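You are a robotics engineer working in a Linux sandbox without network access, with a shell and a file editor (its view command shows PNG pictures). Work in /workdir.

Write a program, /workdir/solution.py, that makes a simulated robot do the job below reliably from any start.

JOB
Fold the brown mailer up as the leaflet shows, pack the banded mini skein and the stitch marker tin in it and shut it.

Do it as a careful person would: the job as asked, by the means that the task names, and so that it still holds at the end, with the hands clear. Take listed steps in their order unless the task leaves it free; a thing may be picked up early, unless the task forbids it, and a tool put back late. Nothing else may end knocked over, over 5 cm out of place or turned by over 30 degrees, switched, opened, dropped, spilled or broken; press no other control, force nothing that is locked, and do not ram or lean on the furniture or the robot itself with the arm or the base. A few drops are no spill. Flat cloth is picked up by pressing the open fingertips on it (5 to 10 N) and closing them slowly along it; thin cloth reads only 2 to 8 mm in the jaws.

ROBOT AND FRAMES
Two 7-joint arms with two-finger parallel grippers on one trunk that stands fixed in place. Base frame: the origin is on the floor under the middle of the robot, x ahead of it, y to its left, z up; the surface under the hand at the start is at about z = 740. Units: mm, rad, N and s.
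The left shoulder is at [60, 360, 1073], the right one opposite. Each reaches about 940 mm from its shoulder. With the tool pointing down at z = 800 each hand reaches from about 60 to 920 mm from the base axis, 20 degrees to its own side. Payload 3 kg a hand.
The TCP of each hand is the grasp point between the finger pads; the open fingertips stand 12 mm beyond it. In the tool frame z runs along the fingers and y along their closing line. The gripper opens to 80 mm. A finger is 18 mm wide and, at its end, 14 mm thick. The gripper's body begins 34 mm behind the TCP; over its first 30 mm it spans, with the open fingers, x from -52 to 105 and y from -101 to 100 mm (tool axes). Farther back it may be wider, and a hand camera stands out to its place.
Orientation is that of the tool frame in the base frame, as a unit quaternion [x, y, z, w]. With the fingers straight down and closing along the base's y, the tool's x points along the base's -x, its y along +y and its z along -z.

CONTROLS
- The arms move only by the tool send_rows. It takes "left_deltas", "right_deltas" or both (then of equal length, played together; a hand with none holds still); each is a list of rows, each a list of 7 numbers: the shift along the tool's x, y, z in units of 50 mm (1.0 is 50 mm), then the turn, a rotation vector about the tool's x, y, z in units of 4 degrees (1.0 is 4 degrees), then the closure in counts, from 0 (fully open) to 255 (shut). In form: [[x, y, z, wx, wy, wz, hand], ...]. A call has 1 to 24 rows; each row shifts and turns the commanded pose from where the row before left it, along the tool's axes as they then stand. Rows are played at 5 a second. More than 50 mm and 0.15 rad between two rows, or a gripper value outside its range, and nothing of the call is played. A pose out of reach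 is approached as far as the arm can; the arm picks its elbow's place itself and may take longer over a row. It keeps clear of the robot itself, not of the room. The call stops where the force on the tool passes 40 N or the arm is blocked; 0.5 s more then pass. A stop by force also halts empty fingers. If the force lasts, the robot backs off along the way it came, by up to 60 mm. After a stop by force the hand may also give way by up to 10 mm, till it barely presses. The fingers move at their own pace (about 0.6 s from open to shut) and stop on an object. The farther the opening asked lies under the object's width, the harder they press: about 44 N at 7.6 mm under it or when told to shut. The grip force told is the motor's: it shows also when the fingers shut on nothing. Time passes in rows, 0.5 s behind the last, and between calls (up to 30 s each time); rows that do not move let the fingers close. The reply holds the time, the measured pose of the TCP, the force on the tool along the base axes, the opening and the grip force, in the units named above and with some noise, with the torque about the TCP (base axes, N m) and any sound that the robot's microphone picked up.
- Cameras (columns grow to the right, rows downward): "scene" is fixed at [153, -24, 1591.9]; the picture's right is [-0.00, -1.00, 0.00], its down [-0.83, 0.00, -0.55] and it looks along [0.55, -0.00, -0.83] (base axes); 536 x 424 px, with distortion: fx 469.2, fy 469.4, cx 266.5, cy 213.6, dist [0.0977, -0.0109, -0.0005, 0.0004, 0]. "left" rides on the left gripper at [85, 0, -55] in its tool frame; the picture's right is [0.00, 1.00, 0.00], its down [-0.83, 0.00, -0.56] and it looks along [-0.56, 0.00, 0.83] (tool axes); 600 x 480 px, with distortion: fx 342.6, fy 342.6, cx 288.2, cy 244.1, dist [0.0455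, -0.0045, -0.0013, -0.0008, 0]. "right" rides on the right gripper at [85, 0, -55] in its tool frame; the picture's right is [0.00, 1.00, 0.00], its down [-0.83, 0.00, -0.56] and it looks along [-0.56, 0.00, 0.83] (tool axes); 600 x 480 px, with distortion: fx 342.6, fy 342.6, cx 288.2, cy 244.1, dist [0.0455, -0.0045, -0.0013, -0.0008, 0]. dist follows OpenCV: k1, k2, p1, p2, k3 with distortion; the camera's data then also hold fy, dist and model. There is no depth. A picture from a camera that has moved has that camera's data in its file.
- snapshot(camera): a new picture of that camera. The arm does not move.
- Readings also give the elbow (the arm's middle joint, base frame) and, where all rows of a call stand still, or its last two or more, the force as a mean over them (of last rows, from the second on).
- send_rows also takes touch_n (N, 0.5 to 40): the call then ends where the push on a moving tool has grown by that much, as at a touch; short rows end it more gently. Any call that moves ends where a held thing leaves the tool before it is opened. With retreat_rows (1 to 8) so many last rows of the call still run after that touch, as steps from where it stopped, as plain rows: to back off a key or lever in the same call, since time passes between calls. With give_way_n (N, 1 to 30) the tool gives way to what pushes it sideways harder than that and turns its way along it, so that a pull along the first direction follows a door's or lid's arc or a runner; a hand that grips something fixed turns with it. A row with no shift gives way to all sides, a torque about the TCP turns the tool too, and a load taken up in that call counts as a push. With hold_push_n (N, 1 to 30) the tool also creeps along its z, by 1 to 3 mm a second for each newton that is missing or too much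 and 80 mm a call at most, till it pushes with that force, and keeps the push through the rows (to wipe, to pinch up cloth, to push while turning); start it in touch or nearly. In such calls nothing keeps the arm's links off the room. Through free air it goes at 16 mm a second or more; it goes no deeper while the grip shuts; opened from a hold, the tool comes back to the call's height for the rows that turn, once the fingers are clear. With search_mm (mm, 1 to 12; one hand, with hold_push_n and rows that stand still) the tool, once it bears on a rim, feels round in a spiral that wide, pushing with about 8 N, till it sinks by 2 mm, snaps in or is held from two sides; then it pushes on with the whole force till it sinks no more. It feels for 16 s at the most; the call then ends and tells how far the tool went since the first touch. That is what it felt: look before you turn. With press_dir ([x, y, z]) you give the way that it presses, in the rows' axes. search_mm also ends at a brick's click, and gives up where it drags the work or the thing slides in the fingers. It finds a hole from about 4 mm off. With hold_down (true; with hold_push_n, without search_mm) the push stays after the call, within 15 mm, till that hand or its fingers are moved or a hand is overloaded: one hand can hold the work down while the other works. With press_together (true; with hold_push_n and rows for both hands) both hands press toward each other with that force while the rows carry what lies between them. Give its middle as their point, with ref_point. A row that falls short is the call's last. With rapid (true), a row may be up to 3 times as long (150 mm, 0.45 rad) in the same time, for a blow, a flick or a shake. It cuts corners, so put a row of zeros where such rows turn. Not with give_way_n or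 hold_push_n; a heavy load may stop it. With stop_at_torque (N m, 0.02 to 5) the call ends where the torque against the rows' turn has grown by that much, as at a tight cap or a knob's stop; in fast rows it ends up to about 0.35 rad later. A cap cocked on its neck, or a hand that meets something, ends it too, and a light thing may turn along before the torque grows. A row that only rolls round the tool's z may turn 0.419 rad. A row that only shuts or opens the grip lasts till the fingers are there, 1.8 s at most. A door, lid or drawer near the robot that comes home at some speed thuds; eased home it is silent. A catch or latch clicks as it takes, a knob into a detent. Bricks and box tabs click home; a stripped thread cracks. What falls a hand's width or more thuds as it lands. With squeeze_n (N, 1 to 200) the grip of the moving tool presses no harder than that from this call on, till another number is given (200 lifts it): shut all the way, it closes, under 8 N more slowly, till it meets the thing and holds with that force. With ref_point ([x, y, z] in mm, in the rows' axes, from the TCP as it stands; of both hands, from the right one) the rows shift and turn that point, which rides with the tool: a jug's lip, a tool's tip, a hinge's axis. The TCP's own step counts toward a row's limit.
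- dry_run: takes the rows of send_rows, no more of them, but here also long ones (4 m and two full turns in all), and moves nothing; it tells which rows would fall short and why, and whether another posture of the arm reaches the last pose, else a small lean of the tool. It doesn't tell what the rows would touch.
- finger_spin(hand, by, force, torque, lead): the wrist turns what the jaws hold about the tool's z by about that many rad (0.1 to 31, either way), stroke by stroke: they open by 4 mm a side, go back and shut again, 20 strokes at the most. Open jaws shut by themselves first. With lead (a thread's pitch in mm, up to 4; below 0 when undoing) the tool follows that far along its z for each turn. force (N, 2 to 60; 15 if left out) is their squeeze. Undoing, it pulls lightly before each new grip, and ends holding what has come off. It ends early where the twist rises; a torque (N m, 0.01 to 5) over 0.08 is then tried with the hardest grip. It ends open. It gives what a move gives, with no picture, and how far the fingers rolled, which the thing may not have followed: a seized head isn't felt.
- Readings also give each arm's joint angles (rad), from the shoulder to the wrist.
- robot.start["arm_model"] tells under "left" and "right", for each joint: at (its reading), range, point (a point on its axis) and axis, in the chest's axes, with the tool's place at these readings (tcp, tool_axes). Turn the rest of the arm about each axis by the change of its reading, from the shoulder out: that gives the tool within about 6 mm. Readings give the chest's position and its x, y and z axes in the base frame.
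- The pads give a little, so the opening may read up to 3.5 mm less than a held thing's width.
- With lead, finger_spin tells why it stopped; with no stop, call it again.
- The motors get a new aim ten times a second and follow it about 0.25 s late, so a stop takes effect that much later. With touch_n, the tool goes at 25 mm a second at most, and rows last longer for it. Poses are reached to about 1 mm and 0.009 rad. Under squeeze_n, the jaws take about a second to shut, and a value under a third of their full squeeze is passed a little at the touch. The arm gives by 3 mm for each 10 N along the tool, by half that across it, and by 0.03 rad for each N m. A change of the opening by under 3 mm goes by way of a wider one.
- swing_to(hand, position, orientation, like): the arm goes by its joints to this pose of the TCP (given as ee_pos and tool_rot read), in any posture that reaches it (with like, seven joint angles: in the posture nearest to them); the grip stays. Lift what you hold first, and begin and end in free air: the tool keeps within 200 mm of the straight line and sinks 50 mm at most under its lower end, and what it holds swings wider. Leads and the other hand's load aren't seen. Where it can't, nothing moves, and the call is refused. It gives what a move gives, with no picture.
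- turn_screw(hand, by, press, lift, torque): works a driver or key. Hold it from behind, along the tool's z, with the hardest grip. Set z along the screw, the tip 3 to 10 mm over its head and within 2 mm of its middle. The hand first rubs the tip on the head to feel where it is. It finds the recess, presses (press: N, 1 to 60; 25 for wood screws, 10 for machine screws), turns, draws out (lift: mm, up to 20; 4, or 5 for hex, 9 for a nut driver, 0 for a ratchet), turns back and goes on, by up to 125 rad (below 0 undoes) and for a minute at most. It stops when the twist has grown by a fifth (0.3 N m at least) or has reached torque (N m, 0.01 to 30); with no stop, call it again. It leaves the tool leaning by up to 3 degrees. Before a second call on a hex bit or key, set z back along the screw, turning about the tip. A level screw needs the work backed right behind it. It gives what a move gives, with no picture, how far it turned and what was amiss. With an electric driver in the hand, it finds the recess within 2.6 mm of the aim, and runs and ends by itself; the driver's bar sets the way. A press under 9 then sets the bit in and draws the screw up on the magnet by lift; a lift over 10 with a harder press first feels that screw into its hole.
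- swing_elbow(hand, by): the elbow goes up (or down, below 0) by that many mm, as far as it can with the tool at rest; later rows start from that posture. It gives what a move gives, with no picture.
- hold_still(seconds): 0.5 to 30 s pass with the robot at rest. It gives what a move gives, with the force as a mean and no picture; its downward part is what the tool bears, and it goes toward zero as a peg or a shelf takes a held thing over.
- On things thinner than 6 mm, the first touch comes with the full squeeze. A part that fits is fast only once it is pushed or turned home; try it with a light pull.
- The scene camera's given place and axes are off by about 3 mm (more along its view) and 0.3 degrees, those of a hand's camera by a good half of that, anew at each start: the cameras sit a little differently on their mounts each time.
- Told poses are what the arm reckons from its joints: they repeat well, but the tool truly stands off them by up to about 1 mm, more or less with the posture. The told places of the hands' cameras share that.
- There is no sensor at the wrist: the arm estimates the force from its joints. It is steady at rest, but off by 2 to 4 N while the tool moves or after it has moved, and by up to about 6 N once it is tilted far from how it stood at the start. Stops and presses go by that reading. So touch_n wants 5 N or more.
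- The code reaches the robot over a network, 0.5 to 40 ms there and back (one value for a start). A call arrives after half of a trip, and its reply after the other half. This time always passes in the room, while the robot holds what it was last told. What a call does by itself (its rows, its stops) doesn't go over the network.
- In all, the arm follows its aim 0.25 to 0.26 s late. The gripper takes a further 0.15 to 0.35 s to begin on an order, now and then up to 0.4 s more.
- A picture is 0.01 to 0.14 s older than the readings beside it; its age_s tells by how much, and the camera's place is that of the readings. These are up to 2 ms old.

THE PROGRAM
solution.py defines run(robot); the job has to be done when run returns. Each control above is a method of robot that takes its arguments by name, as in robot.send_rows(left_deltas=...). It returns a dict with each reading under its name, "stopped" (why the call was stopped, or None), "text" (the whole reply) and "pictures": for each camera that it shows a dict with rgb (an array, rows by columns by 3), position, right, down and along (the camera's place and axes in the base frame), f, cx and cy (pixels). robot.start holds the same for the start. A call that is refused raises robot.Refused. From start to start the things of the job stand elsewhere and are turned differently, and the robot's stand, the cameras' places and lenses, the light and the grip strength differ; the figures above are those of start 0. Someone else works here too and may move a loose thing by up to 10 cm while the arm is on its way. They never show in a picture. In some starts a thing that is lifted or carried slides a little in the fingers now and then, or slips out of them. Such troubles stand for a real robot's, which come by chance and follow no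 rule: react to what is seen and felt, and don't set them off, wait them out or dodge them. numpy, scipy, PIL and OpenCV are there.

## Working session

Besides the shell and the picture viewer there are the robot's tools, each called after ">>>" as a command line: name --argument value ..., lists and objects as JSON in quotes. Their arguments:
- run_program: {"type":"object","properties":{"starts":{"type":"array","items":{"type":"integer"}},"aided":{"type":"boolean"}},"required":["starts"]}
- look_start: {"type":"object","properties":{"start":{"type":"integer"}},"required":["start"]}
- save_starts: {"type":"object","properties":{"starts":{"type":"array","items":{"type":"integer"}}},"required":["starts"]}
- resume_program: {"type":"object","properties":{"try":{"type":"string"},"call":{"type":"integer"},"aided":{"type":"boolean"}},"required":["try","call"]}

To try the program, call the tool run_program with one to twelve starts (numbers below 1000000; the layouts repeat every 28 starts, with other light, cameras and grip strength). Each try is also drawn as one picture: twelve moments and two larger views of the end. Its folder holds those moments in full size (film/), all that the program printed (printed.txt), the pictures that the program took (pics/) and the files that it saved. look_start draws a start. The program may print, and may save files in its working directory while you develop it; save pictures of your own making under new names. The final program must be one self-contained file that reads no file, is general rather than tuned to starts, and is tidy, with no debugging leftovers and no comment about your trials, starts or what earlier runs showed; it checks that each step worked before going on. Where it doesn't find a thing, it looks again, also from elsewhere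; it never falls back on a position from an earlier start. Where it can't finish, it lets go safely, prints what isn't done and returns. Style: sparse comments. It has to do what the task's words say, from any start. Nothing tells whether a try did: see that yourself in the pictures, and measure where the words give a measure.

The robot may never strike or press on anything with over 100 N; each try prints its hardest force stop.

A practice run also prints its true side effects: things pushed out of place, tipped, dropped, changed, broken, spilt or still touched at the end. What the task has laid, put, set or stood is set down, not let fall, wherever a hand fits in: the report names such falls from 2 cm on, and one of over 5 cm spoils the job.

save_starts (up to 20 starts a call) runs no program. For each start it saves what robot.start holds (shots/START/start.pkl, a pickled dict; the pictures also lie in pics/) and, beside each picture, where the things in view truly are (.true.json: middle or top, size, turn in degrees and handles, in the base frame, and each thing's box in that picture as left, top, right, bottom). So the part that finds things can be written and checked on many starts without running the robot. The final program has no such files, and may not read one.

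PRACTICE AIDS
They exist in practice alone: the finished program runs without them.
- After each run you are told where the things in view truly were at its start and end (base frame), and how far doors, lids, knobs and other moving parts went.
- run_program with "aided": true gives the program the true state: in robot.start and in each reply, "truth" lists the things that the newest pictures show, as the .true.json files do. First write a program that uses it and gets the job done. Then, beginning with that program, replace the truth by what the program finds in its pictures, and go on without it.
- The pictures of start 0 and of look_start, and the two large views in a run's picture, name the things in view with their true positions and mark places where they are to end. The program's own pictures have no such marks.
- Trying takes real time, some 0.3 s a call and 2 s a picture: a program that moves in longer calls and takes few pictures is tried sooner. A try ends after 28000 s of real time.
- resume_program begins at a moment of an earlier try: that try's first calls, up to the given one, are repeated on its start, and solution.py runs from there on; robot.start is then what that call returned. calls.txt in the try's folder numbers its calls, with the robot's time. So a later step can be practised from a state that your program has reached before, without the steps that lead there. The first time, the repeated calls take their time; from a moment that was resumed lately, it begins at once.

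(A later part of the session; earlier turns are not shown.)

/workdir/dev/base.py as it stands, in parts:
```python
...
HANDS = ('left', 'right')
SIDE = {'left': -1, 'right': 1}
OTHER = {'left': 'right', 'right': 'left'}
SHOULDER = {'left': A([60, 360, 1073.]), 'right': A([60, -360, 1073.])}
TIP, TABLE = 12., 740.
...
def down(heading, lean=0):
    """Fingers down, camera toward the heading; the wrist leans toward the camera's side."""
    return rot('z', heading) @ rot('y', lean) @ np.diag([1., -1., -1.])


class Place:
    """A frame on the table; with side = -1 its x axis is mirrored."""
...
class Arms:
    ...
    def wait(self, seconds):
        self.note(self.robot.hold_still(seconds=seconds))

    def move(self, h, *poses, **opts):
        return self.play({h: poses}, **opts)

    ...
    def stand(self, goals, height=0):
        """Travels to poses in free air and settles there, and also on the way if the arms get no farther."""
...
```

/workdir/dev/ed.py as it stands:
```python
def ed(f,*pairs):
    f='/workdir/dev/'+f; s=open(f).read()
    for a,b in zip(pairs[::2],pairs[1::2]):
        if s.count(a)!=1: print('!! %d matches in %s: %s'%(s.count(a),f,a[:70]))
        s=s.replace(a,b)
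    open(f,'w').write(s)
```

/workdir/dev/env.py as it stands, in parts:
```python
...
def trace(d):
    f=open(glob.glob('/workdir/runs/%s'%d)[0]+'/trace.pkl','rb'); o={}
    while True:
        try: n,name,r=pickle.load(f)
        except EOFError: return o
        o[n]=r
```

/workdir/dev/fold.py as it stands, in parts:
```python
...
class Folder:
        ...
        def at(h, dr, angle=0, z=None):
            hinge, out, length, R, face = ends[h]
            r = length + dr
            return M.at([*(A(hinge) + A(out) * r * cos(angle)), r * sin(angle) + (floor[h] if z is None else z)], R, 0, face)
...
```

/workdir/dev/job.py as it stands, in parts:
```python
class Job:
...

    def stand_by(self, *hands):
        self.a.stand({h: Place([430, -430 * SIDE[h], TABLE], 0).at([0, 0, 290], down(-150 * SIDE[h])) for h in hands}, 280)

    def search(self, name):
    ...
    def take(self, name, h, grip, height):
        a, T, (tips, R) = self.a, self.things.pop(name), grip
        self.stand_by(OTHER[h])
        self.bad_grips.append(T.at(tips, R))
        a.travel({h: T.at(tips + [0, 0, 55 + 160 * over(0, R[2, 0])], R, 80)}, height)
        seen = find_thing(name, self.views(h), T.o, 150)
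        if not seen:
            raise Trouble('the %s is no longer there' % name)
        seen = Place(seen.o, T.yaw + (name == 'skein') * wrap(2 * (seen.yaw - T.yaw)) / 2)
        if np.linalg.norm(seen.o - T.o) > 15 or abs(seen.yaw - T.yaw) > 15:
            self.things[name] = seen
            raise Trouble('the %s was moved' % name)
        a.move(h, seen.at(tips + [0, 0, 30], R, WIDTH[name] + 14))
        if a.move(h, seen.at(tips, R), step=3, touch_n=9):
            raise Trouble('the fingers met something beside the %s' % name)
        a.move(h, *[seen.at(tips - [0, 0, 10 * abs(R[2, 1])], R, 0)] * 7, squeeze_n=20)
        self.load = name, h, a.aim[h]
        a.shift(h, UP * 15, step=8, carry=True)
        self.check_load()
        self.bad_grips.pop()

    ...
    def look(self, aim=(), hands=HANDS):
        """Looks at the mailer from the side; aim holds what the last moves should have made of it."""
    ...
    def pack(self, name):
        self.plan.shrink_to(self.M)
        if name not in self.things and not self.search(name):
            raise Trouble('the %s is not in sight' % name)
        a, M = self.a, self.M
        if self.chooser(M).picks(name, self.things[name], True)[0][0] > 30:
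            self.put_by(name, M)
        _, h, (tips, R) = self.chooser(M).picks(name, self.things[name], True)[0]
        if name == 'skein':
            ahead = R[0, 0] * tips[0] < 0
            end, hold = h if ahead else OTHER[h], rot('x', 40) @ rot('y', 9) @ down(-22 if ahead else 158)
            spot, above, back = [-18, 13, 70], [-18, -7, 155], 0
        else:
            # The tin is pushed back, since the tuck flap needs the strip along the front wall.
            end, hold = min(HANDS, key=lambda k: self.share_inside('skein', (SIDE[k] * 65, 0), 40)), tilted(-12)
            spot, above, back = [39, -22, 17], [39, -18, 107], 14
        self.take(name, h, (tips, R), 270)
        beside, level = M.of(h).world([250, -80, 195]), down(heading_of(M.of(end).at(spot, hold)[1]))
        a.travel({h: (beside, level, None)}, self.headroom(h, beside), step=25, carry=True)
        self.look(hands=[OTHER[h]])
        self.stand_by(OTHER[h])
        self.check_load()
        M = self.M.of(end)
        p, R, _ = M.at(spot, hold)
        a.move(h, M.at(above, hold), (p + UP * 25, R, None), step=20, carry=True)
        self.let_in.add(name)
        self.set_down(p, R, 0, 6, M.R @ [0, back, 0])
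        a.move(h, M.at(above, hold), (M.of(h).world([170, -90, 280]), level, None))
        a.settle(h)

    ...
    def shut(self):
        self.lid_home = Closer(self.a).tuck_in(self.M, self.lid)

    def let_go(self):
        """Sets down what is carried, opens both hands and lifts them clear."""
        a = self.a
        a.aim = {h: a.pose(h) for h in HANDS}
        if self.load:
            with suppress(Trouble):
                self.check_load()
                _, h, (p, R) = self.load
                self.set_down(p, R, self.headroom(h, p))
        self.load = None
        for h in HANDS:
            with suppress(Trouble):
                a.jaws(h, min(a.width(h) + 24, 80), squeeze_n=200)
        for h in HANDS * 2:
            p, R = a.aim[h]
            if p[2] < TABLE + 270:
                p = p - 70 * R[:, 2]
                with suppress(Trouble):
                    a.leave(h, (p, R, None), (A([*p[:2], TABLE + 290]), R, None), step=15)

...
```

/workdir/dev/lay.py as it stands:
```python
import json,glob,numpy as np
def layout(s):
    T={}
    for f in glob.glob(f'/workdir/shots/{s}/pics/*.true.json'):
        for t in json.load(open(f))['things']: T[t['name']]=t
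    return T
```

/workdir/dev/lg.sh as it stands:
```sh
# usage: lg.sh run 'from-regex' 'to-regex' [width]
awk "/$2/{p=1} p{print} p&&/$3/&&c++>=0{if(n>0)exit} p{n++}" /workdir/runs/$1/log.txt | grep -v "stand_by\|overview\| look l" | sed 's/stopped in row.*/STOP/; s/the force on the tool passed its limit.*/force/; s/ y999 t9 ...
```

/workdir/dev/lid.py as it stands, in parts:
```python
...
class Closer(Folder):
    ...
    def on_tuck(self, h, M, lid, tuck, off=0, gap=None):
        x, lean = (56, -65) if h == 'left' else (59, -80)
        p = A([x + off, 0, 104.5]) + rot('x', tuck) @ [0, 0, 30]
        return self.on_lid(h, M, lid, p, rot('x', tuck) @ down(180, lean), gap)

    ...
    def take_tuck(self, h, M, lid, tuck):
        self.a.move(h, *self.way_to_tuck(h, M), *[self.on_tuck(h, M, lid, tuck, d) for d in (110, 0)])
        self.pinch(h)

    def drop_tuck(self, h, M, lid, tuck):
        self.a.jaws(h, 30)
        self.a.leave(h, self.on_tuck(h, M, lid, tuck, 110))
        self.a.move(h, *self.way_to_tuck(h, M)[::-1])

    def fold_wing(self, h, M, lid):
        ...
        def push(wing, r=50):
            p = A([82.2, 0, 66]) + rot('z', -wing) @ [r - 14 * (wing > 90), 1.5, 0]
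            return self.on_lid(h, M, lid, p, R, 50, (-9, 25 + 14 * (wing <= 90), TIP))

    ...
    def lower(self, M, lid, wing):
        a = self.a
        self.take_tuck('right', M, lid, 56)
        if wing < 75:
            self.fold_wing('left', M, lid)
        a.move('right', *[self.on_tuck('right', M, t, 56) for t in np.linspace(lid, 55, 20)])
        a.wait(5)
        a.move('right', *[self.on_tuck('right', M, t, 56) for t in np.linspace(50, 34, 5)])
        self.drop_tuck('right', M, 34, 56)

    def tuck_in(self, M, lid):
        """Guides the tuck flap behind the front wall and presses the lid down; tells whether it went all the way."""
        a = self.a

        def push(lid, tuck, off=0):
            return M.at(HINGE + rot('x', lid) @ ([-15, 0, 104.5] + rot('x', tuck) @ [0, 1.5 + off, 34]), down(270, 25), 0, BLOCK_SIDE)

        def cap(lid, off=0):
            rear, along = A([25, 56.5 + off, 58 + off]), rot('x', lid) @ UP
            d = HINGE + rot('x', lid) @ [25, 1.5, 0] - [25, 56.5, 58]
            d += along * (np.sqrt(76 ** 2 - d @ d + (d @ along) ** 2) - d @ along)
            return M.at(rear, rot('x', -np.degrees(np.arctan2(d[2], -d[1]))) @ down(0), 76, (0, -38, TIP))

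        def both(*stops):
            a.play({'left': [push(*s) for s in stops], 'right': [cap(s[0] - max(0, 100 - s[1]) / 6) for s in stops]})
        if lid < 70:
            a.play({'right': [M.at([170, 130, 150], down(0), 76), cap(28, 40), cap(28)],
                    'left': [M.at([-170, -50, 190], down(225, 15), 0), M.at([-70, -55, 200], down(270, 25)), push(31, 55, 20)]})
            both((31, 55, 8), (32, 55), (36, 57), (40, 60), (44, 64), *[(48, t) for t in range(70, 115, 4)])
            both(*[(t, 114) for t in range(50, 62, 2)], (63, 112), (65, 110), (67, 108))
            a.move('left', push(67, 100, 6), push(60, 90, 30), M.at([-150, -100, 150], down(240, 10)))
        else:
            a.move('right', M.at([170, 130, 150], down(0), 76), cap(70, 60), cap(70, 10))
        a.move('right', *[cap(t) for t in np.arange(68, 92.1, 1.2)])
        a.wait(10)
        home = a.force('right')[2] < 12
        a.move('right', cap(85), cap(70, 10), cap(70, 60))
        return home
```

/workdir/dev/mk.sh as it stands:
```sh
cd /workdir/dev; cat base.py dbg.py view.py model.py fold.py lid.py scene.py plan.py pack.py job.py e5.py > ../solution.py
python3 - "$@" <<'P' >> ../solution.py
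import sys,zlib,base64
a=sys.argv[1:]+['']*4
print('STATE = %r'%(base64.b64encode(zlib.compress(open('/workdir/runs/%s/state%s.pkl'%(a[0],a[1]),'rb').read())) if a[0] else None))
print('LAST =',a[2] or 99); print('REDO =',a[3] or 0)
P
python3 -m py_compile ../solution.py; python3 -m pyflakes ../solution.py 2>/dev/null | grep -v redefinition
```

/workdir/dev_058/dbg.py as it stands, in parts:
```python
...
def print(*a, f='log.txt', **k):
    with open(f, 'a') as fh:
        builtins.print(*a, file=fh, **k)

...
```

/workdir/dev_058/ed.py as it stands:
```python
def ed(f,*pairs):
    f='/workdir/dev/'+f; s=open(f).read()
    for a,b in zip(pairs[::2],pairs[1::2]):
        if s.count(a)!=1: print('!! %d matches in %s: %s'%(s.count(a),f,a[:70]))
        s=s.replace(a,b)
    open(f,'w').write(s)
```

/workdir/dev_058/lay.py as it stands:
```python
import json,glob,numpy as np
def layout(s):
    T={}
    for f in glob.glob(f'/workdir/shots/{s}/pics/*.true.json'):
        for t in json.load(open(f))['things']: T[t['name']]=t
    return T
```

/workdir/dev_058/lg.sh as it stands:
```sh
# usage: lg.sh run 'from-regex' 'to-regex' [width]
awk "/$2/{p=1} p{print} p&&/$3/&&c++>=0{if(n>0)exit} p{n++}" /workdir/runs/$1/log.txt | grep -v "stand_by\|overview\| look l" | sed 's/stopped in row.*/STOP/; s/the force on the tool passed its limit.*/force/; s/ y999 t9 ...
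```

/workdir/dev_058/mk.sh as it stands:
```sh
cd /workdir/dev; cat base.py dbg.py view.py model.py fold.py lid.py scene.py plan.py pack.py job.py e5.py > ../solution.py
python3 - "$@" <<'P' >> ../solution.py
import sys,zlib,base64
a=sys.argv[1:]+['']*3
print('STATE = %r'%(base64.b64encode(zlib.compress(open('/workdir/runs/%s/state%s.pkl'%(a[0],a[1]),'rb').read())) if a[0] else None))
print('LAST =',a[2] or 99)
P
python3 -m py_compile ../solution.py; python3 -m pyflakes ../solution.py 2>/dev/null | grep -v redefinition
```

```bash
cd /workdir/dev; sed -n 1,42p model.py; cat > tk.py <<'P'
exec(open('/workdir/dev/env.py').read())
for d in sorted(sum([glob.glob('/workdir/runs/'+a) for a in sys.argv[1:]],[])):
    log=open(d+'/log.txt').read(); ns=[int(n) for n in re.findall(r'^(\d+) \d+s tuck_in',log,re.M)][:3]
    if not ns: continue
    T=trace(d[14:]); tr={}; s=d[14:]
    for n in sorted(T):
        for t in T[n].get('truth',[]): tr[t['name']]={**tr.get(t['name'],{}),**t}
        if n in ns:
            m=tr['brown mailer']; M=Place([*m['centre'][:2],740],m['yaw'])
            h=min(HANDS,key=lambda h:T[n][h+'_width'])
            s+=' | %.0f %.0f %.1f F%d yaw%d z%d'%(*[tr['brown mailer '+k]['now'] for k in ('back wall','lid','tuck flap')],np.linalg.norm(T[n][h+'_wrist_force']),m['yaw'],m['centre'][2])
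    print(s)
P
python3 tk.py '061*' '062*' '065*'
```

```text
def blank_panels():
    """name: (parent, a point of the crease, outward direction, outline), all on the flat blank."""
    def whole(half):
        return half + [(-x, y) for x, y in half[::-1]]
    panels = {
        'base': (None, (0, 0), (0, 1), whole([(93.3, -54), (93.3, 54)])),
        'front': ('base', (0, -54), (0, -1), whole([(90, -54), (90, -121.5), (11, -121.5), (7, -114)])),
        'back': ('base', (0, 54), (0, 1), whole([(90, 54), (90, 121)])),
        'lid': ('back', (0, 121), (0, 1), whole([(82.2, 121), (82.2, 225.5)])),
        'tuck': ('lid', (0, 225.5), (0, 1), whole([(77, 225.5), (77, 265), (71, 278), (58, 284)]))}
    ear = [(90, 57), (139, 57), (139, 103.5), (114, 118), (90, 119.5)]
    for h, s in SIDE.items():
        for name, parent, x, outline in (
                ('front ear', 'front', 90, [(x, -y) for x, y in ear]), ('back ear', 'back', 90, ear),
                ('outer', 'base', 93.3, [(93.3, -56), (160.3, -56), (160.3, 56), (93.3, 56)]),
                ('top', h + ' outer', 160.3, [(160.3, -56), (167.1, -56), (167.1, 56), (160.3, 56)]),
                ('inner', h + ' top', 167.1, [(167.1, -51.5), (232.5, -48.6), (232.5, 48.6), (167.1, 51.5)]),
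                ('wing', 'lid', 82.2, [(82.2, 125), (100, 131), (120, 146), (139, 169), (139, 198), (82.2, 218)])):
            panels[h + ' ' + name] = (parent, (s * x, 0), (s, 0), [(s * x, y) for x, y in outline])
    return panels


def rim_points(outline):
    """Points along a panel's outline, each with a second one a millimetre further along."""
    outline = np.c_[outline, np.full(len(outline), 1.5)]
    pairs = []
    for a, b in zip(outline, np.roll(outline, -1, 0)):
        n = int(np.linalg.norm(b - a) / 5) + 1
        pairs += [(p, p + unit(b - a), p + 1.5 * UP) for p in a + np.outer((np.arange(n) + .5) / n, b - a)]
    return outline, A(pairs)


PANELS = blank_panels()
RIMS = {name: rim_points(panel[3]) for name, panel in PANELS.items()}


def pose_of(place):
    return dict(x=place.o[0], y=place.o[1], z=TABLE, yaw=wrap(place.yaw))


class Mailer:
061_start11 | 88 32 55.9 F1 yaw-97 z741 | 88 50 108.4 F3 yaw-98 z741 | 88 68 102.9 F2 yaw-100 z741
061_start12 | 90 30 56.1 F1 yaw-98 z741 | 90 49 111.0 F3 yaw-98 z741 | 90 68 104.4 F1 yaw-100 z742
061_start4 | 89 31 55.5 F1 yaw-83 z741 | 89 50 108.9 F4 yaw-82 z741 | 89 68 103.9 F3 yaw-80 z741
061_start5 | 89 31 55.9 F1 yaw-98 z741 | 89 50 109.7 F3 yaw-99 z741 | 90 68 104.3 F2 yaw-101 z742
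062_start13 | 89 31 55.8 F3 yaw-98 z741 | 89 49 109.0 F6 yaw-99 z741 | 89 68 103.6 F3 yaw-100 z741
062_start15 | 89 31 56.2 F1 yaw-98 z741 | 89 50 110.3 F4 yaw-100 z741 | 89 68 103.3 F1 yaw-101 z742
062_start16 | 89 31 55.2 F2 yaw-98 z741 | 89 49 108.8 F3 yaw-99 z741 | 89 67 104.3 F1 yaw-101 z741
062_start17 | 89 30 56.7 F0 yaw-97 z741 | 89 49 109.6 F4 yaw-98 z741 | 90 67 104.3 F1 yaw-100 z741
062_start19 | 88 31 55.7 F1 yaw-97 z741 | 88 50 109.1 F6 yaw-98 z741 | 89 68 103.2 F3 yaw-100 z741
062_start20 | 89 31 55.7 F1 yaw-98 z741 | 89 49 109.9 F2 yaw-99 z741 | 90 68 104.1 F1 yaw-100 z741
065_start14 | 90 30 56.2 F3 yaw-97 z741 | 90 47 105.4 F6 yaw-98 z741 | 91 56 101.2 F13 yaw-99 z742
065_start21 | 89 31 56.7 F1 yaw-82 z741 | 89 50 109.0 F4 yaw-81 z741 | 89 68 103.9 F1 yaw-80 z742
065_start22 | 90 30 55.8 F2 yaw-97 z741 | 90 49 110.0 F7 yaw-98 z741 | 90 67 104.6 F4 yaw-100 z742
065_start23 | 89 31 55.7 F0 yaw-98 z741 | 89 50 108.4 F3 yaw-99 z741 | 89 68 103.4 F1 yaw-100 z741
065_start26 | 87 32 55.4 F4 yaw-98 z741 | 87 50 108.8 F5 yaw-99 z741 | 88 69 102.8 F2 yaw-101 z742
065_start27 | 86 33 56.6 F1 yaw-98 z741 | 87 51 106.0 F5 yaw-101 z741 | 88 69 102.1 F4 yaw-102 z741
```

```bash
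cd /workdir/dev; python3 - <<'P'
from ed import ed
ed('lid.py',
"""        a = self.a
        self.take_tuck('right', M, lid, 56)
        if wing < 75:
            self.fold_wing('left', M, lid)
        a.move('right', *[self.on_tuck('right', M, t, 56) for t in np.linspace(lid, 55, 20)])
        a.wait(5)
        a.move('right', *[self.on_tuck('right', M, t, 56) for t in np.linspace(50, 34, 5)])
        self.drop_tuck('right', M, 34, 56)
""","""        self.take_tuck('right', M, lid, 56)
        if wing < 75:
            self.fold_wing('left', M, lid)
        self.bend_hinge(M, lid, 56, 55)

    def reopen(self, M, lid, tuck):
        self.take_tuck('right', M, lid, tuck)
        self.bend_hinge(M, lid, tuck, 3)

    def bend_hinge(self, M, lid, tuck, beyond):
        \"\"\"Swings the lid by its tuck flap so far that it springs back to about 30 degrees.\"\"\"
        self.a.move('right', *[self.on_tuck('right', M, t, tuck) for t in np.linspace(lid, beyond, 20)])
        self.a.wait(5)
        self.a.move('right', *[self.on_tuck('right', M, t, tuck) for t in np.linspace(beyond, 34, 6)])
        self.drop_tuck('right', M, 34, tuck)
""",
"def tuck_in(self, M, lid):","def tuck_in(self, M, tucked):",
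"        if lid < 70:\n","        if not tucked:\n",
"range(70, 115, 4)","range(70, 123, 4)",
"both(*[(t, 114) for t in range(50, 62, 2)], (63, 112), (65, 110), (67, 108))","both(*[(t, 122) for t in range(50, 62, 2)], (62, 120), (64, 117), (66, 113))",
"a.move('left', push(67, 100, 6)","a.move('left', push(66, 100, 6)",
"np.arange(68, 92.1, 1.2)","np.arange(66.8, 92.1, 1.2)")
ed('job.py',
"""        self.lid_home = Closer(self.a).tuck_in(self.M, self.lid)
""","""        tucked = self.lid > 58 and self.mailer['tuck'] > 75
        if self.lid > 42 and not tucked:
            Closer(self.a).reopen(self.M, self.lid, self.mailer['tuck'])
            self.look({'lid': 30})
        self.lid_home = Closer(self.a).tuck_in(self.M, tucked)
""")
P
cd ..; sh dev/lg.sh 065_start21 'STEP 7' 'NONE' 130 | grep "|S\|STOP" | grep -v take; sh dev/lg.sh 065_start21 'STEP 0' 'STEP 7' 130 | grep STOP;  grep -v "pic " runs/065_start24/log.txt | head -22 | cut -c1-140
```

```text
260 pack l(-250 -75 182.7)w16.2 |S 380 384 917 
267 pack l(-17 15 94.8)w16.2 |S 513 167 818 
269 set_down l(-17 16 70.4)w16.2 |S 513 167 794 
271 set_down l(-17 15 70.3)w41.3 |S 511 196 755 
312 set_down r(39 -7 18.3)w54.0 |S 511 198 755|T 499 131 752 y36 t0 
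322 crease l(-116 70 126.0)w2.6 lw=-2 |M 500 171 742 y-81 t0|S 505 197 755|T 496 130 752 y38 t0 
333 fold_wing l(-58 51 128.6)w39.6 lw=126 |S 503 197 755 
334 fold_wing l(-50 65 126.7)w16.9 lw=160 |M 496 171 742 y-82 t0|S 501 198 755|T 491 131 752 y37 t0 
353 fold_wing r(61 51 128.2)w39.9 rw=123 |M 493 172 741 y-82 t0|S 498 199 755|T 487 131 752 y36 t0 
354 fold_wing r(51 67 126.6)w19.8 lid=-6 tuck=59 rw=156 |M 488 171 742 y-82 t1|S 493 198 755|T 484 130 753 y37 t1 
359 lower l(-58 -59 118.3)F(1 -0 6)w2.6 lid=55 |M 496 171 741 y-83 t0|S 497 197 755|T 488 130 752 y36 t0 
372 tuck_in l(-24 32 86.8)w75.7 r(14 -45 102.8)w0.0 lid=50 tuck=109 |M 499 173 741 y-81 t0|S 498 199 755|T 490 130 752 y38 t0 
374 tuck_in r(146 -105 149.9)w0.0 |S 496 200 755 
375 tuck_in l(-21 24 64.0)F(0 1 6)w75.7 lid=92 tuck=88 lw=89 |M 495 175 741 y-80 t0|S 494 205 769|T 487 131 752 y40 t0 
376 tuck_in |S 493 204 767 
377 tuck_in l(-18 89 135.8)w75.7 lid=89 |S 493 201 760 
157 feel_table l(-249 2 0.6)w0.0 STOP
1 4s overview l(-243 -386 379.3)w80.0 r(-123 98 379.2)w80.0 |M 547 -104 741 y-166 t0|S 827 85 752 y-93 t0|T 316 -321 749 y-131 t0 
4 7s overview l(11 -522 380.1)w80.0 r(148 31 379.9)w80.0  
7 11s stand r(192 289 290.4)w80.0  
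9 18s take l(278 158 60.7)w80.0  
11 19s take l(278 155 35.6)w62.0  
12 21s take l(278 156 6.4)w62.0  
13 24s take l(278 155 6.5)w46.5  
14 25s take l(278 155 20.4)w46.5 |T 316 -320 763 y-131 t0 
15 27s set_down l(305 111 30.5)w46.5 |T 279 -285 773 y-131 t0 
16 29s set_down l(306 111 6.3)w46.5 |T 279 -285 749 y-131 t0 
17 30s set_down l(306 111 6.3)w47.2  
18 31s set_down l(306 111 5.3)w68.2  
19 32s set_down l(305 110 30.1)w68.2  
20 34s stand l(305 111 201.9)w68.2 r(192 288 290.4)w80.0  left hand out of reach, approached as far as the arm can: row 5 (row 5: the arm wo
23 36s stand l(305 111 203.1)w68.2 r(192 288 290.4)w80.0  left hand out of reach, approached as far as the arm can: row 1 (row 1: the arm wo
26 40s slide l(296 108 202.0)w0.0 r(186 285 279.7)w0.0  left hand out of reach, approached as far as the arm can: row 2 (row 2: the arm woul
Hitch: out of reach: row 2 (row 2: the arm would meet the other arm; short by 24.0 mm and 0.035 rad)
27 42s let_go l(296 108 202.0)w24.0  
28 43s let_go r(186 285 279.7)w24.0  
29 44s let_go l(296 108 232.9)w24.0  left hand out of reach, approached as far as the arm can: row 3 (row 3: the arm would meet the other ar
30 45s let_go l(297 108 232.6)w24.0  left hand out of reach, approached as far as the arm can: row 1 (row 1: the arm would meet the other ar
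31 46s overview l(297 108 232.6)w24.0 r(186 285 279.6)w24.0  left hand out of reach, approached as far as the arm can: row 1 (row 1: the arm
```

```bash
cd /workdir; python3 - <<'P'
import cv2,numpy as np,glob
ims=[cv2.resize(cv2.imread(sorted(glob.glob('runs/%s/film/*'%r))[k]),(520,390)) for r,k in (('065_start24',5),('065_start21',1),('065_start23',1),('065_start14',1),('062_start13',1),('061_start4',1))]
cv2.imwrite('/tmp/m.png',np.vstack([np.hstack(ims[:3]),np.hstack(ims[3:])]))
P
```

```text
(no output)
```

View /tmp/m.png

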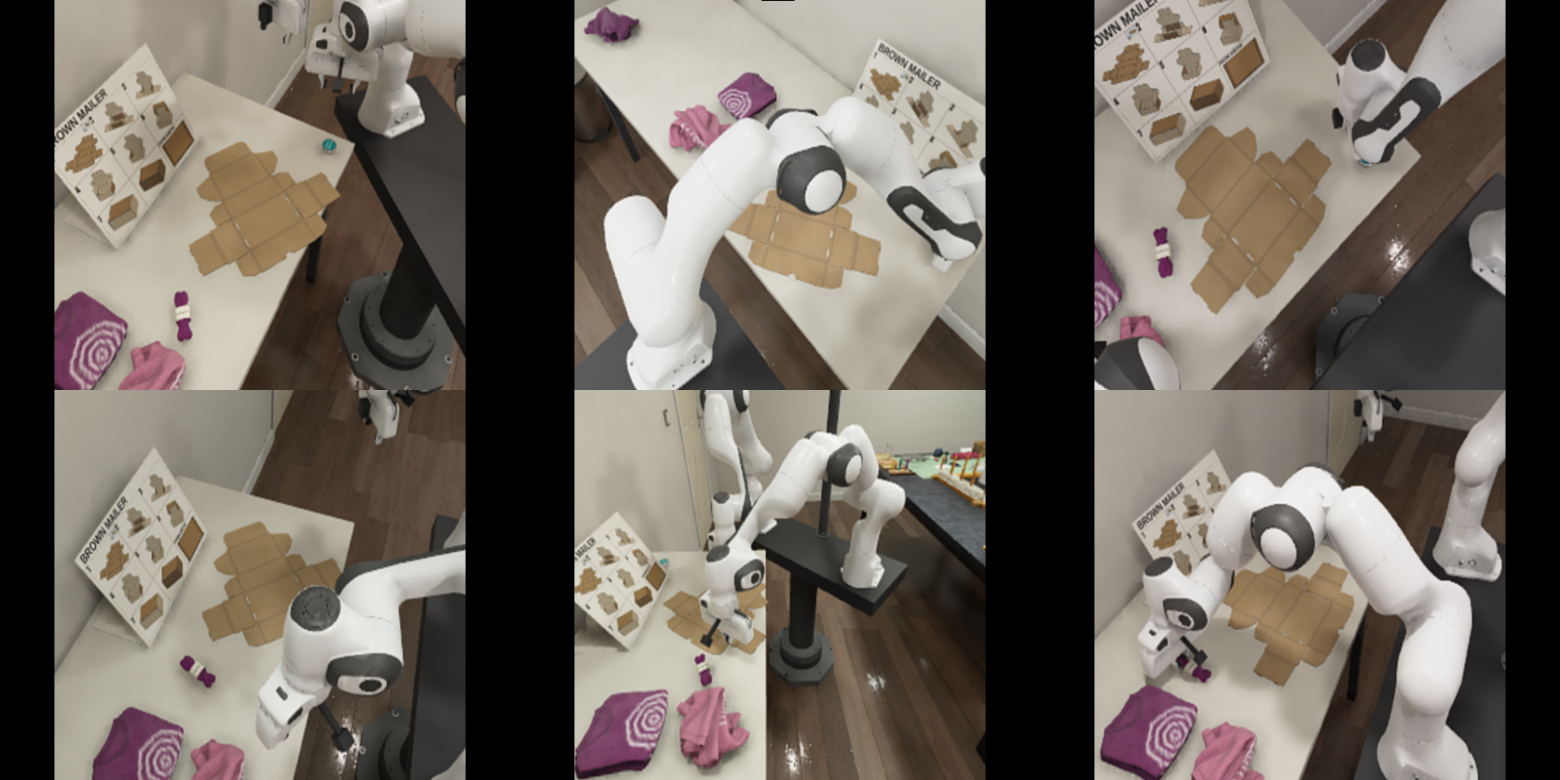

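```bash
cd /workdir/dev; python3 - <<'P'
from ed import ed
ed('job.py',
"""    def stand_by(self, *hands):
        self.a.stand({h: Place([430, -430 * SIDE[h], TABLE], 0).at([0, 0, 290], down(-150 * SIDE[h])) for h in hands}, 280)
""","""    def stand_by(self, *hands, outward=10):
        self.a.stand({h: Place([*SHOULDER[h][:2], TABLE], -outward * SIDE[h]).at([380, 0, 290], down(-140 * SIDE[h])) for h in hands}, 280)
""",
"""        self.stand_by(OTHER[h])
        self.bad_grips""","""        self.stand_by(OTHER[h], outward=50)
        self.bad_grips""",
"[-18, 13, 70], [-18, -7, 155], 0","[-5, 13, 70], [-5, -7, 155], 0")
P
sh mk.sh 065_start25 5 5 1
```

```text
(no output)
```

>>> resume_program --try "065_start25" --call 194 --aided true

```text
start 25: the program ran to its end; ended at 586 s after 106 calls; force stops 2, the hardest at 47 N; side effects: none; picture: runs/066_start25/film.png
truly, at the start (base frame, mm): brown mailer middle [642.0, 58.0, 741.0], turned -165.0 degrees; banded mini skein middle [840.0, 354.0, 752.0], turned 66.0 degrees; brown mailer inside top [643.0, 54.0, 743.0], turned -165.0 degrees; stitch marker tin middle [535.0, -246.0, 749.0], turned 104.0 degrees; brown mailer right lid wing middle [584.0, -137.0, 741.0], turned to 0.0 degrees (shut 90.0, open 0.0); brown mailer tuck flap middle [708.0, -189.0, 741.0], turned to -0.0 degrees (shut 90.0, open 0.0); brown mailer lid middle [687.0, -110.0, 741.0], turned to -0.0 degrees (shut 90.0, open 0.0); brown mailer right back ear middle [554.0, -55.0, 741.0], turned to 0.0 degrees (shut 90.0, open 0.0); brown mailer back wall middle [665.0, -27.0, 741.0], turned to -0.0 degrees (shut 90.0, open 0.0); mailer leaflet middle [913.0, -213.0, 873.0], turned -131.0 degrees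; brown mailer left lid wing middle [790.0, -82.0, 741.0], turned to 0.0 degrees (shut 90.0, open 0.0); brown mailer right outer wall middle [519.0, 25.0, 741.0], turned to -0.0 degrees (shut 90.0, open 0.0); brown mailer right wall top middle [484.0, 15.0, 741.0], turned to 0.0 degrees (shut 90.0, open 0.0); brown mailer left back ear middle [774.0, 4.0, 741.0], turned to 0.0 degrees (shut 90.0, open 0.0); brown mailer right inner wall middle [449.0, 6.0, 741.0], turned to 0.0 degrees (shut 90.0, open 0.0); brown mailer left outer wall middle [764.0, 91.0, 741.0], turned to -0.0 degrees (shut 90.0, open 0.0)
truly, at the end (base frame, mm): brown mailer middle [504.0, -35.0, 741.0], turned -99.0 degrees; banded mini skein middle [840.0, 354.0, 752.0], turned 66.0 degrees; brown mailer inside top [508.0, -35.0, 743.0], turned -99.0 degrees; stitch marker tin middle [630.0, -320.0, 749.0], turned 104.0 degrees; brown mailer right inner wall middle [488.0, -142.0, 822.0], turned to 36.3 degrees (shut 90.0, open 0.0); brown mailer left lid wing middle [612.0, 56.0, 854.0], turned to 11.5 degrees (shut 90.0, open 0.0); brown mailer right wall top middle [484.0, -167.0, 797.0], turned to 51.7 degrees (shut 90.0, open 0.0); brown mailer right lid wing middle [585.0, -155.0, 852.0], turned to 0.0 degrees (shut 90.0, open 0.0); brown mailer left front ear middle [488.0, 58.0, 774.0], turned to 91.4 degrees (shut 90.0, open 0.0); brown mailer tuck flap middle [622.0, -53.0, 931.0], turned to 16.3 degrees (shut 90.0, open 0.0); brown mailer right front ear middle [461.0, -119.0, 774.0], turned to 90.6 degrees (shut 90.0, open 0.0); brown mailer right outer wall middle [487.0, -148.0, 768.0], turned to 51.6 degrees (shut 90.0, open 0.0); brown mailer left back ear middle [562.0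, 51.0, 780.0], turned to 80.6 degrees (shut 90.0, open 0.0); brown mailer left inner wall middle [534.0, 163.0, 746.0], turned to 9.4 degrees (shut 90.0, open 0.0); brown mailer left wall top middle [529.0, 127.0, 742.0], turned to -0.9 degrees (shut 90.0, open 0.0); brown mailer right back ear middle [534.0, -133.0, 780.0], turned to 81.8 degrees (shut 90.0, open 0.0)
truly, parts that move: brown mailer right lid wing turns from 90 (shut) to 0 (open) degrees: 0 at the start, 0 to 0 on the way, 0 at the end; brown mailer tuck flap turns from 90 (shut) to 0 (open) degrees: -0 at the start, -9.6 to 90.5 on the way, 16.3 at the end; brown mailer lid turns from 90 (shut) to 0 (open) degrees: -0 at the start, -14.6 to 12.5 on the way, 0.4 at the end; brown mailer right back ear turns from 90 (shut) to 0 (open) degrees: 0 at the start, 0 to 140.4 on the way, 81.8 at the end; brown mailer back wall turns from 90 (shut) to 0 (open) degrees: -0 at the start, -0 to 133.3 on the way, 68.2 at the end; brown mailer left lid wing turns from 90 (shut) to 0 (open) degrees: 0 at the start, -0.3 to 27.8 on the way, 11.5 at the end; brown mailer right outer wall turns from 90 (shut) to 0 (open) degrees: -0 at the start, -0 to 90.5 on the way, 51.6 at the end; brown mailer right wall top turns from 90 (shut) to 0 (open) degrees: 0 at the start, -4 to 92.6 on the way, 51.7 at the end
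Hitch: the inner wall is wedged across the fingers
Hitch: the inner wall is wedged across the fingers
Hitch: stopped in row 3 (right hand): the force on the tool passed its limit at 45 N (the readings are from after the stop); the commanded pose is now
Hitch: stopped in row 4 (right hand): the force on the tool passed its limit at 47 N (the readings are from after the stop); the commanded pose is now
Not done: locking the sides and all that follows it (it failed four times).
```

```bash
cd /workdir; sh dev/lg.sh 066_start25 'STEP 5' 'NONE' 120 | grep -v "hold_front\|stand" | sed -n '6,42p'; grep LOOK runs/066_start25/log.txt; ls runs/066_start25/film; grep -E "^(2[0-2]|4[5-9]) " runs/066_start25/log.txt | cut -c1-12
```

```text
13 roll_side r(74 -6 64.5)w50.3 rbe=88 ro=87 ri=86 
14 roll_side r(80 -5 40.0)w30.2 ro=90 rt=19 ri=124 
15 roll_side l(-47 -55 37.9)w29.8 
16 roll_side l(-176 -30 125.6)w79.8 
17 roll_side r(81 -5 40.4)w25.7 rt=27 |M 499 -58 743 y-98 t1 
18 roll_side l(-128 110 118.5)w79.8 ri=122 
19 roll_side l(-127 29 118.2)w80.0 rt=30 lw=20 |M 497 -57 743 y-96 t1 
20 roll_side r(82 -5 40.1)w25.0 
21 roll_side r(81 -6 40.4)w28.1 ri=120 lw=17 |M 495 -58 742 y-95 t1 
22 roll_side r(78 -4 28.0)F(0 -5 30)w34.6 rbe=92 rt=38 ri=112 lw=13 |M 493 -60 742 y-94 t0 
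23 roll_side r(79 -5 28.1)F(-1 1 7)w34.2 rbe=89 lw=12 
24 roll_side l(-127 45 118.2)w79.8 lw=9 
25 roll_side r(81 -5 28.3)F(1 -1 7)w29.0 ri=116 lw=12 |M 493 -58 741 y-94 t0 
Hitch: the inner wall is wedged across the fingers
26 let_go l(-127 41 118.1)w79.9 
27 let_go r(75 -5 28.7)w52.2 rt=29 ri=112 lw=7 |M 491 -63 742 y-93 t0 
28 let_go l(-189 53 282.6)w79.8 
29 let_go r(91 14 276.7)w52.2 rbe=82 ro=52 rt=20 ri=79 |M 483 -45 742 y-99 t0 
LOOK [(0, 77), (98, 92), (37, 94)] 1.1 -0.7 0.9 lid -4(1) left wing 0(7) right top 54(20) right inner 58(79)
39 roll_side r(210 -5 86.1)w50.0 B=71 
40 roll_side r(132 -6 81.9)w50.0 
41 roll_side r(116 -5 77.1)w50.0 ro=54 
42 roll_side r(101 -6 68.9)w50.0 ro=63 ri=86 
43 roll_side r(74 -6 64.6)w50.2 rbe=88 ro=86 ri=80 
44 roll_side r(81 -5 39.0)w30.1 ro=90 rt=28 ri=118 
45 roll_side l(-46 -55 37.7)w29.8 |M 500 -51 742 y-98 t0 
46 roll_side l(-176 -29 125.1)w79.9 
47 roll_side r(81 -5 40.0)w23.5 rbe=90 rt=31 ri=122 |M 499 -58 743 y-98 t1 
48 roll_side l(-128 110 117.7)w79.9 rt=33 
49 roll_side l(-126 29 117.8)w80.0 rt=35 lw=28 |M 497 -56 743 y-96 t1 
50 roll_side r(84 -7 39.8)w21.8 
51 roll_side r(82 -6 40.2)w26.6 B=69 rt=32 ri=119 |M 494 -57 743 y-95 t1 
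52 roll_side r(79 -4 28.2)F(1 -3 30)w33.1 rt=41 ri=111 lw=25 |M 492 -59 742 y-93 t0 
53 roll_side r(79 -4 27.9)F(-0 -0 8)w33.0 lw=22 
54 roll_side l(-127 45 118.2)w80.0 lw=19 
55 roll_side r(82 -4 28.2)F(3 -2 5)w26.6 ri=117 lw=22 |M 492 -57 741 y-94 t0 
Hitch: the inner wall is wedged across the fingers
LOOK [(0, 84), (-847, 86), (8, 94)] 0.7 -0.6 0.0 right top 34(11) right inner 56(79)
LOOK [(0, 77), (98, 92), (37, 94)] 1.1 -0.7 0.9 lid -4(1) left wing 0(7) right top 54(20) right inner 58(79)
LOOK [(0, 46), (881, 77), (819, 86)] 2.8 -1.7 1.5 left wing 0(12) right top 61(22) right inner 59(79)
LOOK [(0, 82), (91, 91), (82, 88)] 1.0 -0.4 0.3 lid -4(0) left wing 0(12) right top 29(52) right inner 59(34)
LOOK [(0, 80), (67, 90), (-35, 85)] 0.8 -0.2 0.7 left wing 0(12) right top 32(52) right inner 57(36)
00_0s.png
01_26s.png
02_51s.png
03_86s.png
04_114s.png
05_142s.png
06_184s.png
07_240s.png
08_300s.png
09_397s.png
10_490s.png
11_586s.png
20 433s roll
21 434s roll
22 439s roll
45 477s roll
46 479s roll
47 481s roll
48 482s roll
49 487s roll
```

```bash
cd /workdir; sh dev/lg.sh 066_start25 'STEP 5' 'NONE' 120 | grep -v "hold_front\|stand" | sed -n '49,56p;61,68p'; sed -n 42,168p dev/model.py
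```

```text
70 roll_side r(134 -7 81.9)w49.7 
71 roll_side r(119 -7 77.2)w49.7 
72 roll_side r(106 -5 72.7)F(6 -0 10)w50.3 ro=58 ri=83 
73 roll_side r(82 -3 76.8)F(8 0 31)w49.2 rbe=109 ro=74 rt=93 ri=7 |M 501 -45 742 y-98 t0 
74 roll_side r(83 -1 76.4)F(2 -0 8)w40.3 rbe=87 rt=80 ri=19 STOP
Hitch: STOP
75 let_go l(-40 -54 38.0)w26.8 rbe=82 
76 let_go r(86 -1 78.0)w63.4 ro=64 rt=66 ri=32 
89 roll_side r(132 -6 82.0)w50.0 
90 roll_side r(116 -5 77.2)w50.0 ro=59 rt=55 ri=39 
91 roll_side r(101 -6 69.2)w50.0 ro=64 rt=60 ri=45 
92 roll_side r(77 -5 75.2)F(6 -5 30)w48.8 rbe=87 ro=85 rt=52 ri=37 
93 roll_side r(76 -5 74.0)w39.7 rbe=89 ro=89 STOP
Hitch: STOP
94 let_go l(-37 -56 38.2)w26.8 rbe=87 ro=84 |M 503 -42 741 y-98 t0 
95 let_go r(89 -5 73.4)w61.5 rbe=82 ro=71 rt=56 ri=41 |M 504 -36 741 y-99 t0 
class Mailer:
    """Where the mailer lies and how far each crease is folded, fitted to its outline in pictures."""

    def __init__(self, **state):
        self.state = {**dict.fromkeys(PANELS, 0.), **state}

    def __getitem__(self, key):
        return self.state[key]

    def but(self, changes):
        return Mailer(**{**self.state, **changes})

    def place(self):
        return Place([self['x'], self['y'], self['z']], self['yaw'])

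    def frames(self):
        out = {None: (rot('z', self['yaw']), self.place().o)}
        for name, (parent, crease, (ox, oy), _) in PANELS.items():
            (R, t), crease = out[parent], A([*crease, 1.5])
            turn = cv2.Rodrigues(np.radians(self[name]) * A([oy, -ox, 0.]))[0]
            out[name] = R @ turn, t + R @ (crease - turn @ crease)
        return [out[name] for name in PANELS]

    def rims(self):
        return np.concatenate([pairs @ R.T + t for (R, t), (_, pairs) in zip(self.frames(), RIMS.values())])

    def mask(self, pixel, shape):
        image = np.zeros(shape[:2], np.uint8)
        for (R, t), (outline, _) in zip(self.frames(), RIMS.values()):
            for face in (-1.5, 0, 1.5):
                cv2.fillPoly(image, [np.round(16 * pixel((outline + face * UP) @ R.T + t)).astype(np.int32)], 1, shift=4)
        return image

    def overlap(self, views):
        """Grows with the card that the model covers in the pictures, and falls with all else that it covers."""
        return sum(float((self.mask(lambda p: v.pixel(p) / 2, v.card.shape) * v.card).sum()) for v in views)

    def edges(self, view, reach):
        """The model's outline points in a view, their normals, and where along these the card ends."""
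        uv, ahead, face = np.moveaxis(view.pixel(self.rims()), 1, 0)
        normal = (ahead - uv)[:, ::-1] * [1, -1]
        normal /= np.linalg.norm(normal, axis=1, keepdims=True) + 1e-9
        index, normal = np.tile(np.arange(len(uv)), 2), np.vstack([normal, -normal])
        edge = uv[index] + normal * np.abs(((face - uv)[index] * normal).sum(1, keepdims=True))

        def profile(image, steps):
            return sample(image, edge[:, None] + normal[:, None] * A(steps)[:, None])
        inside = profile(self.mask(view.pixel, view.clear.shape).astype(np.float32), [-2, 2, 4, 7])
        keep = (inside[:, 0] > .5) & (inside[:, 1:].max(1) < .3) & (profile(view.clear, [-4, 0, 4]).min(1) > .99)
        index, normal, edge = index[keep], normal[keep], edge[keep]
        if not len(index):
            return index, normal, np.zeros(0)
        steps = np.arange(-reach - 3, reach + 3.1, .5)
        level = np.minimum(profile(view.tan, steps), .17)
        drop = (level[:, :-12] + level[:, 2:-10] - level[:, 10:-2] - level[:, 12:]) / 2
        drop *= (profile(view.clear, steps[6:-6]) > .99) * (level[:, :-12] > .09)
        best = (np.minimum(drop, .09) + .3 * drop - .04 * np.abs(steps[6:-6]) / reach).argmax(1)
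        rows = np.arange(len(best))[:, None]
        level = level[rows, best[:, None] + np.arange(13)]
        share = np.clip((level - level[:, -1:]) / np.maximum(level[:, :1] - level[:, -1:], 1e-3), 0, 1)
        offset = steps[best] + (share.sum(1) - .5) / 2
        return index, normal, np.where(drop[rows[:, 0], best] > .045, offset, np.nan)

    def fit(self, views, doubt, reaches=(16, 10, 6, 4, 3)):
        """doubt tells for each free quantity how far off it may be; the result has the share of its outline that was found."""
        names, spread = list(doubt), A(list(doubt.values()), float)
        guess = value = A([self[k] for k in names], float)
        for reach in reaches:
            now = self.but(dict(zip(names, value)))
            rims = A([m.rims()[:, 0] for m in [now] + [now.but({k: now[k] + .2}) for k in names]])
            slopes, misses = [], []
            for v in views:
                index, normal, offset = now.edges(v, reach)
                uv = v.pixel(rims[:, index])
                slopes.append(((uv[1:] - uv[0]) * normal).sum(2).T / .2)
                misses.append(offset)
            J, miss = np.vstack(slopes), np.nan_to_num(np.concatenate(misses), nan=1e3)
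            weight = .1 / (1 + (2 * miss / reach) ** 2) ** 2
            value = value + np.linalg.solve(J.T * weight @ J + np.diag(spread ** -2), J.T * weight @ miss + (guess - value) / spread ** 2)
        found = self.but(dict(zip(names, value)))
        found.share = np.sum(np.abs(miss) < 3) / max(len(miss), 60)
        found.rms = np.sqrt(np.mean(miss[np.abs(miss) < 3] ** 2))
        return found

    def seek(self, views, doubt):
        """Fits from the nearby state that covers the card in the pictures best."""
        def worth(m):
            return m.overlap(views) - 12 * sum(abs(m[k] - self[k]) / doubt[k] for k in doubt)
        best = self
        for spans in (np.arange(-4, 5), A([-1, -.5, 0, .5, 1])):
            for k in doubt:
                best = max((best.but({k: best[k] + d}) for d in spans * doubt[k]), key=worth)
        return best.fit(views, doubt, (10, 6, 4, 3))

    def follow(self, views, aim, stray):
        """The state after moves that may have got all the way to the aim, part of it or nowhere."""
        doubt = {'x': 5 * stray, 'y': 5 * stray, 'yaw': 2 * stray, **({'back': 4, 'lid': 3, 'tuck': 3} if self['back'] > 30 else {}), **{k: 8 for k in aim if aim[k] != self[k]}}
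        found = []
        for part, spread, bonus in ((1, 1, 120), (0, 1, 40), (.5, 3, 0)):
            guess = self.but({k: self[k] + part * (aim[k] - self[k]) for k in aim})
            fit = guess.seek(views, {k: d * spread for k, d in doubt.items()})
            found.append((fit.overlap(views) + bonus, fit))
        self.scores = [(int(s - found[0][0]), int(100 * f.share)) for s, f in found]
        return max(found, key=lambda f: f[0])[1]


def calibrate(blank, views):
    """Corrects how the cameras sit on their mounts until all pictures agree on where the blank lies."""
    cameras = list(dict.fromkeys(v.camera for v in views))
    spread = A([9, 9, 4] + [2, 2, 2, .003, .003, .003] * len(cameras))

    def apply(x):
        for camera, mount in zip(cameras, (x * spread)[3:].reshape(-1, 6)):
            camera.mount = mount
        for v in views:
            v.align()
        return blank.but({k: blank[k] + d for k, d in zip(('x', 'y', 'yaw'), x * spread)})

    def across(x):
        rims = apply(x).rims()[:, 0]
        return np.concatenate([(v.pixel(rims[index]) * normal).sum(1) for v, (index, normal, _) in zip(views, edges)])
    best = np.zeros(len(spread))
    for reach in (10, 6, 4, 3):
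        edges = [apply(best).edges(v, reach) for v in views]
        goal = across(best) + np.concatenate([offset for *_, offset in edges])
        best = least_squares(lambda x: np.r_[.4 * np.arctan(np.nan_to_num(across(x) - goal) / reach) * reach, x], best).x
    return apply(best)
```

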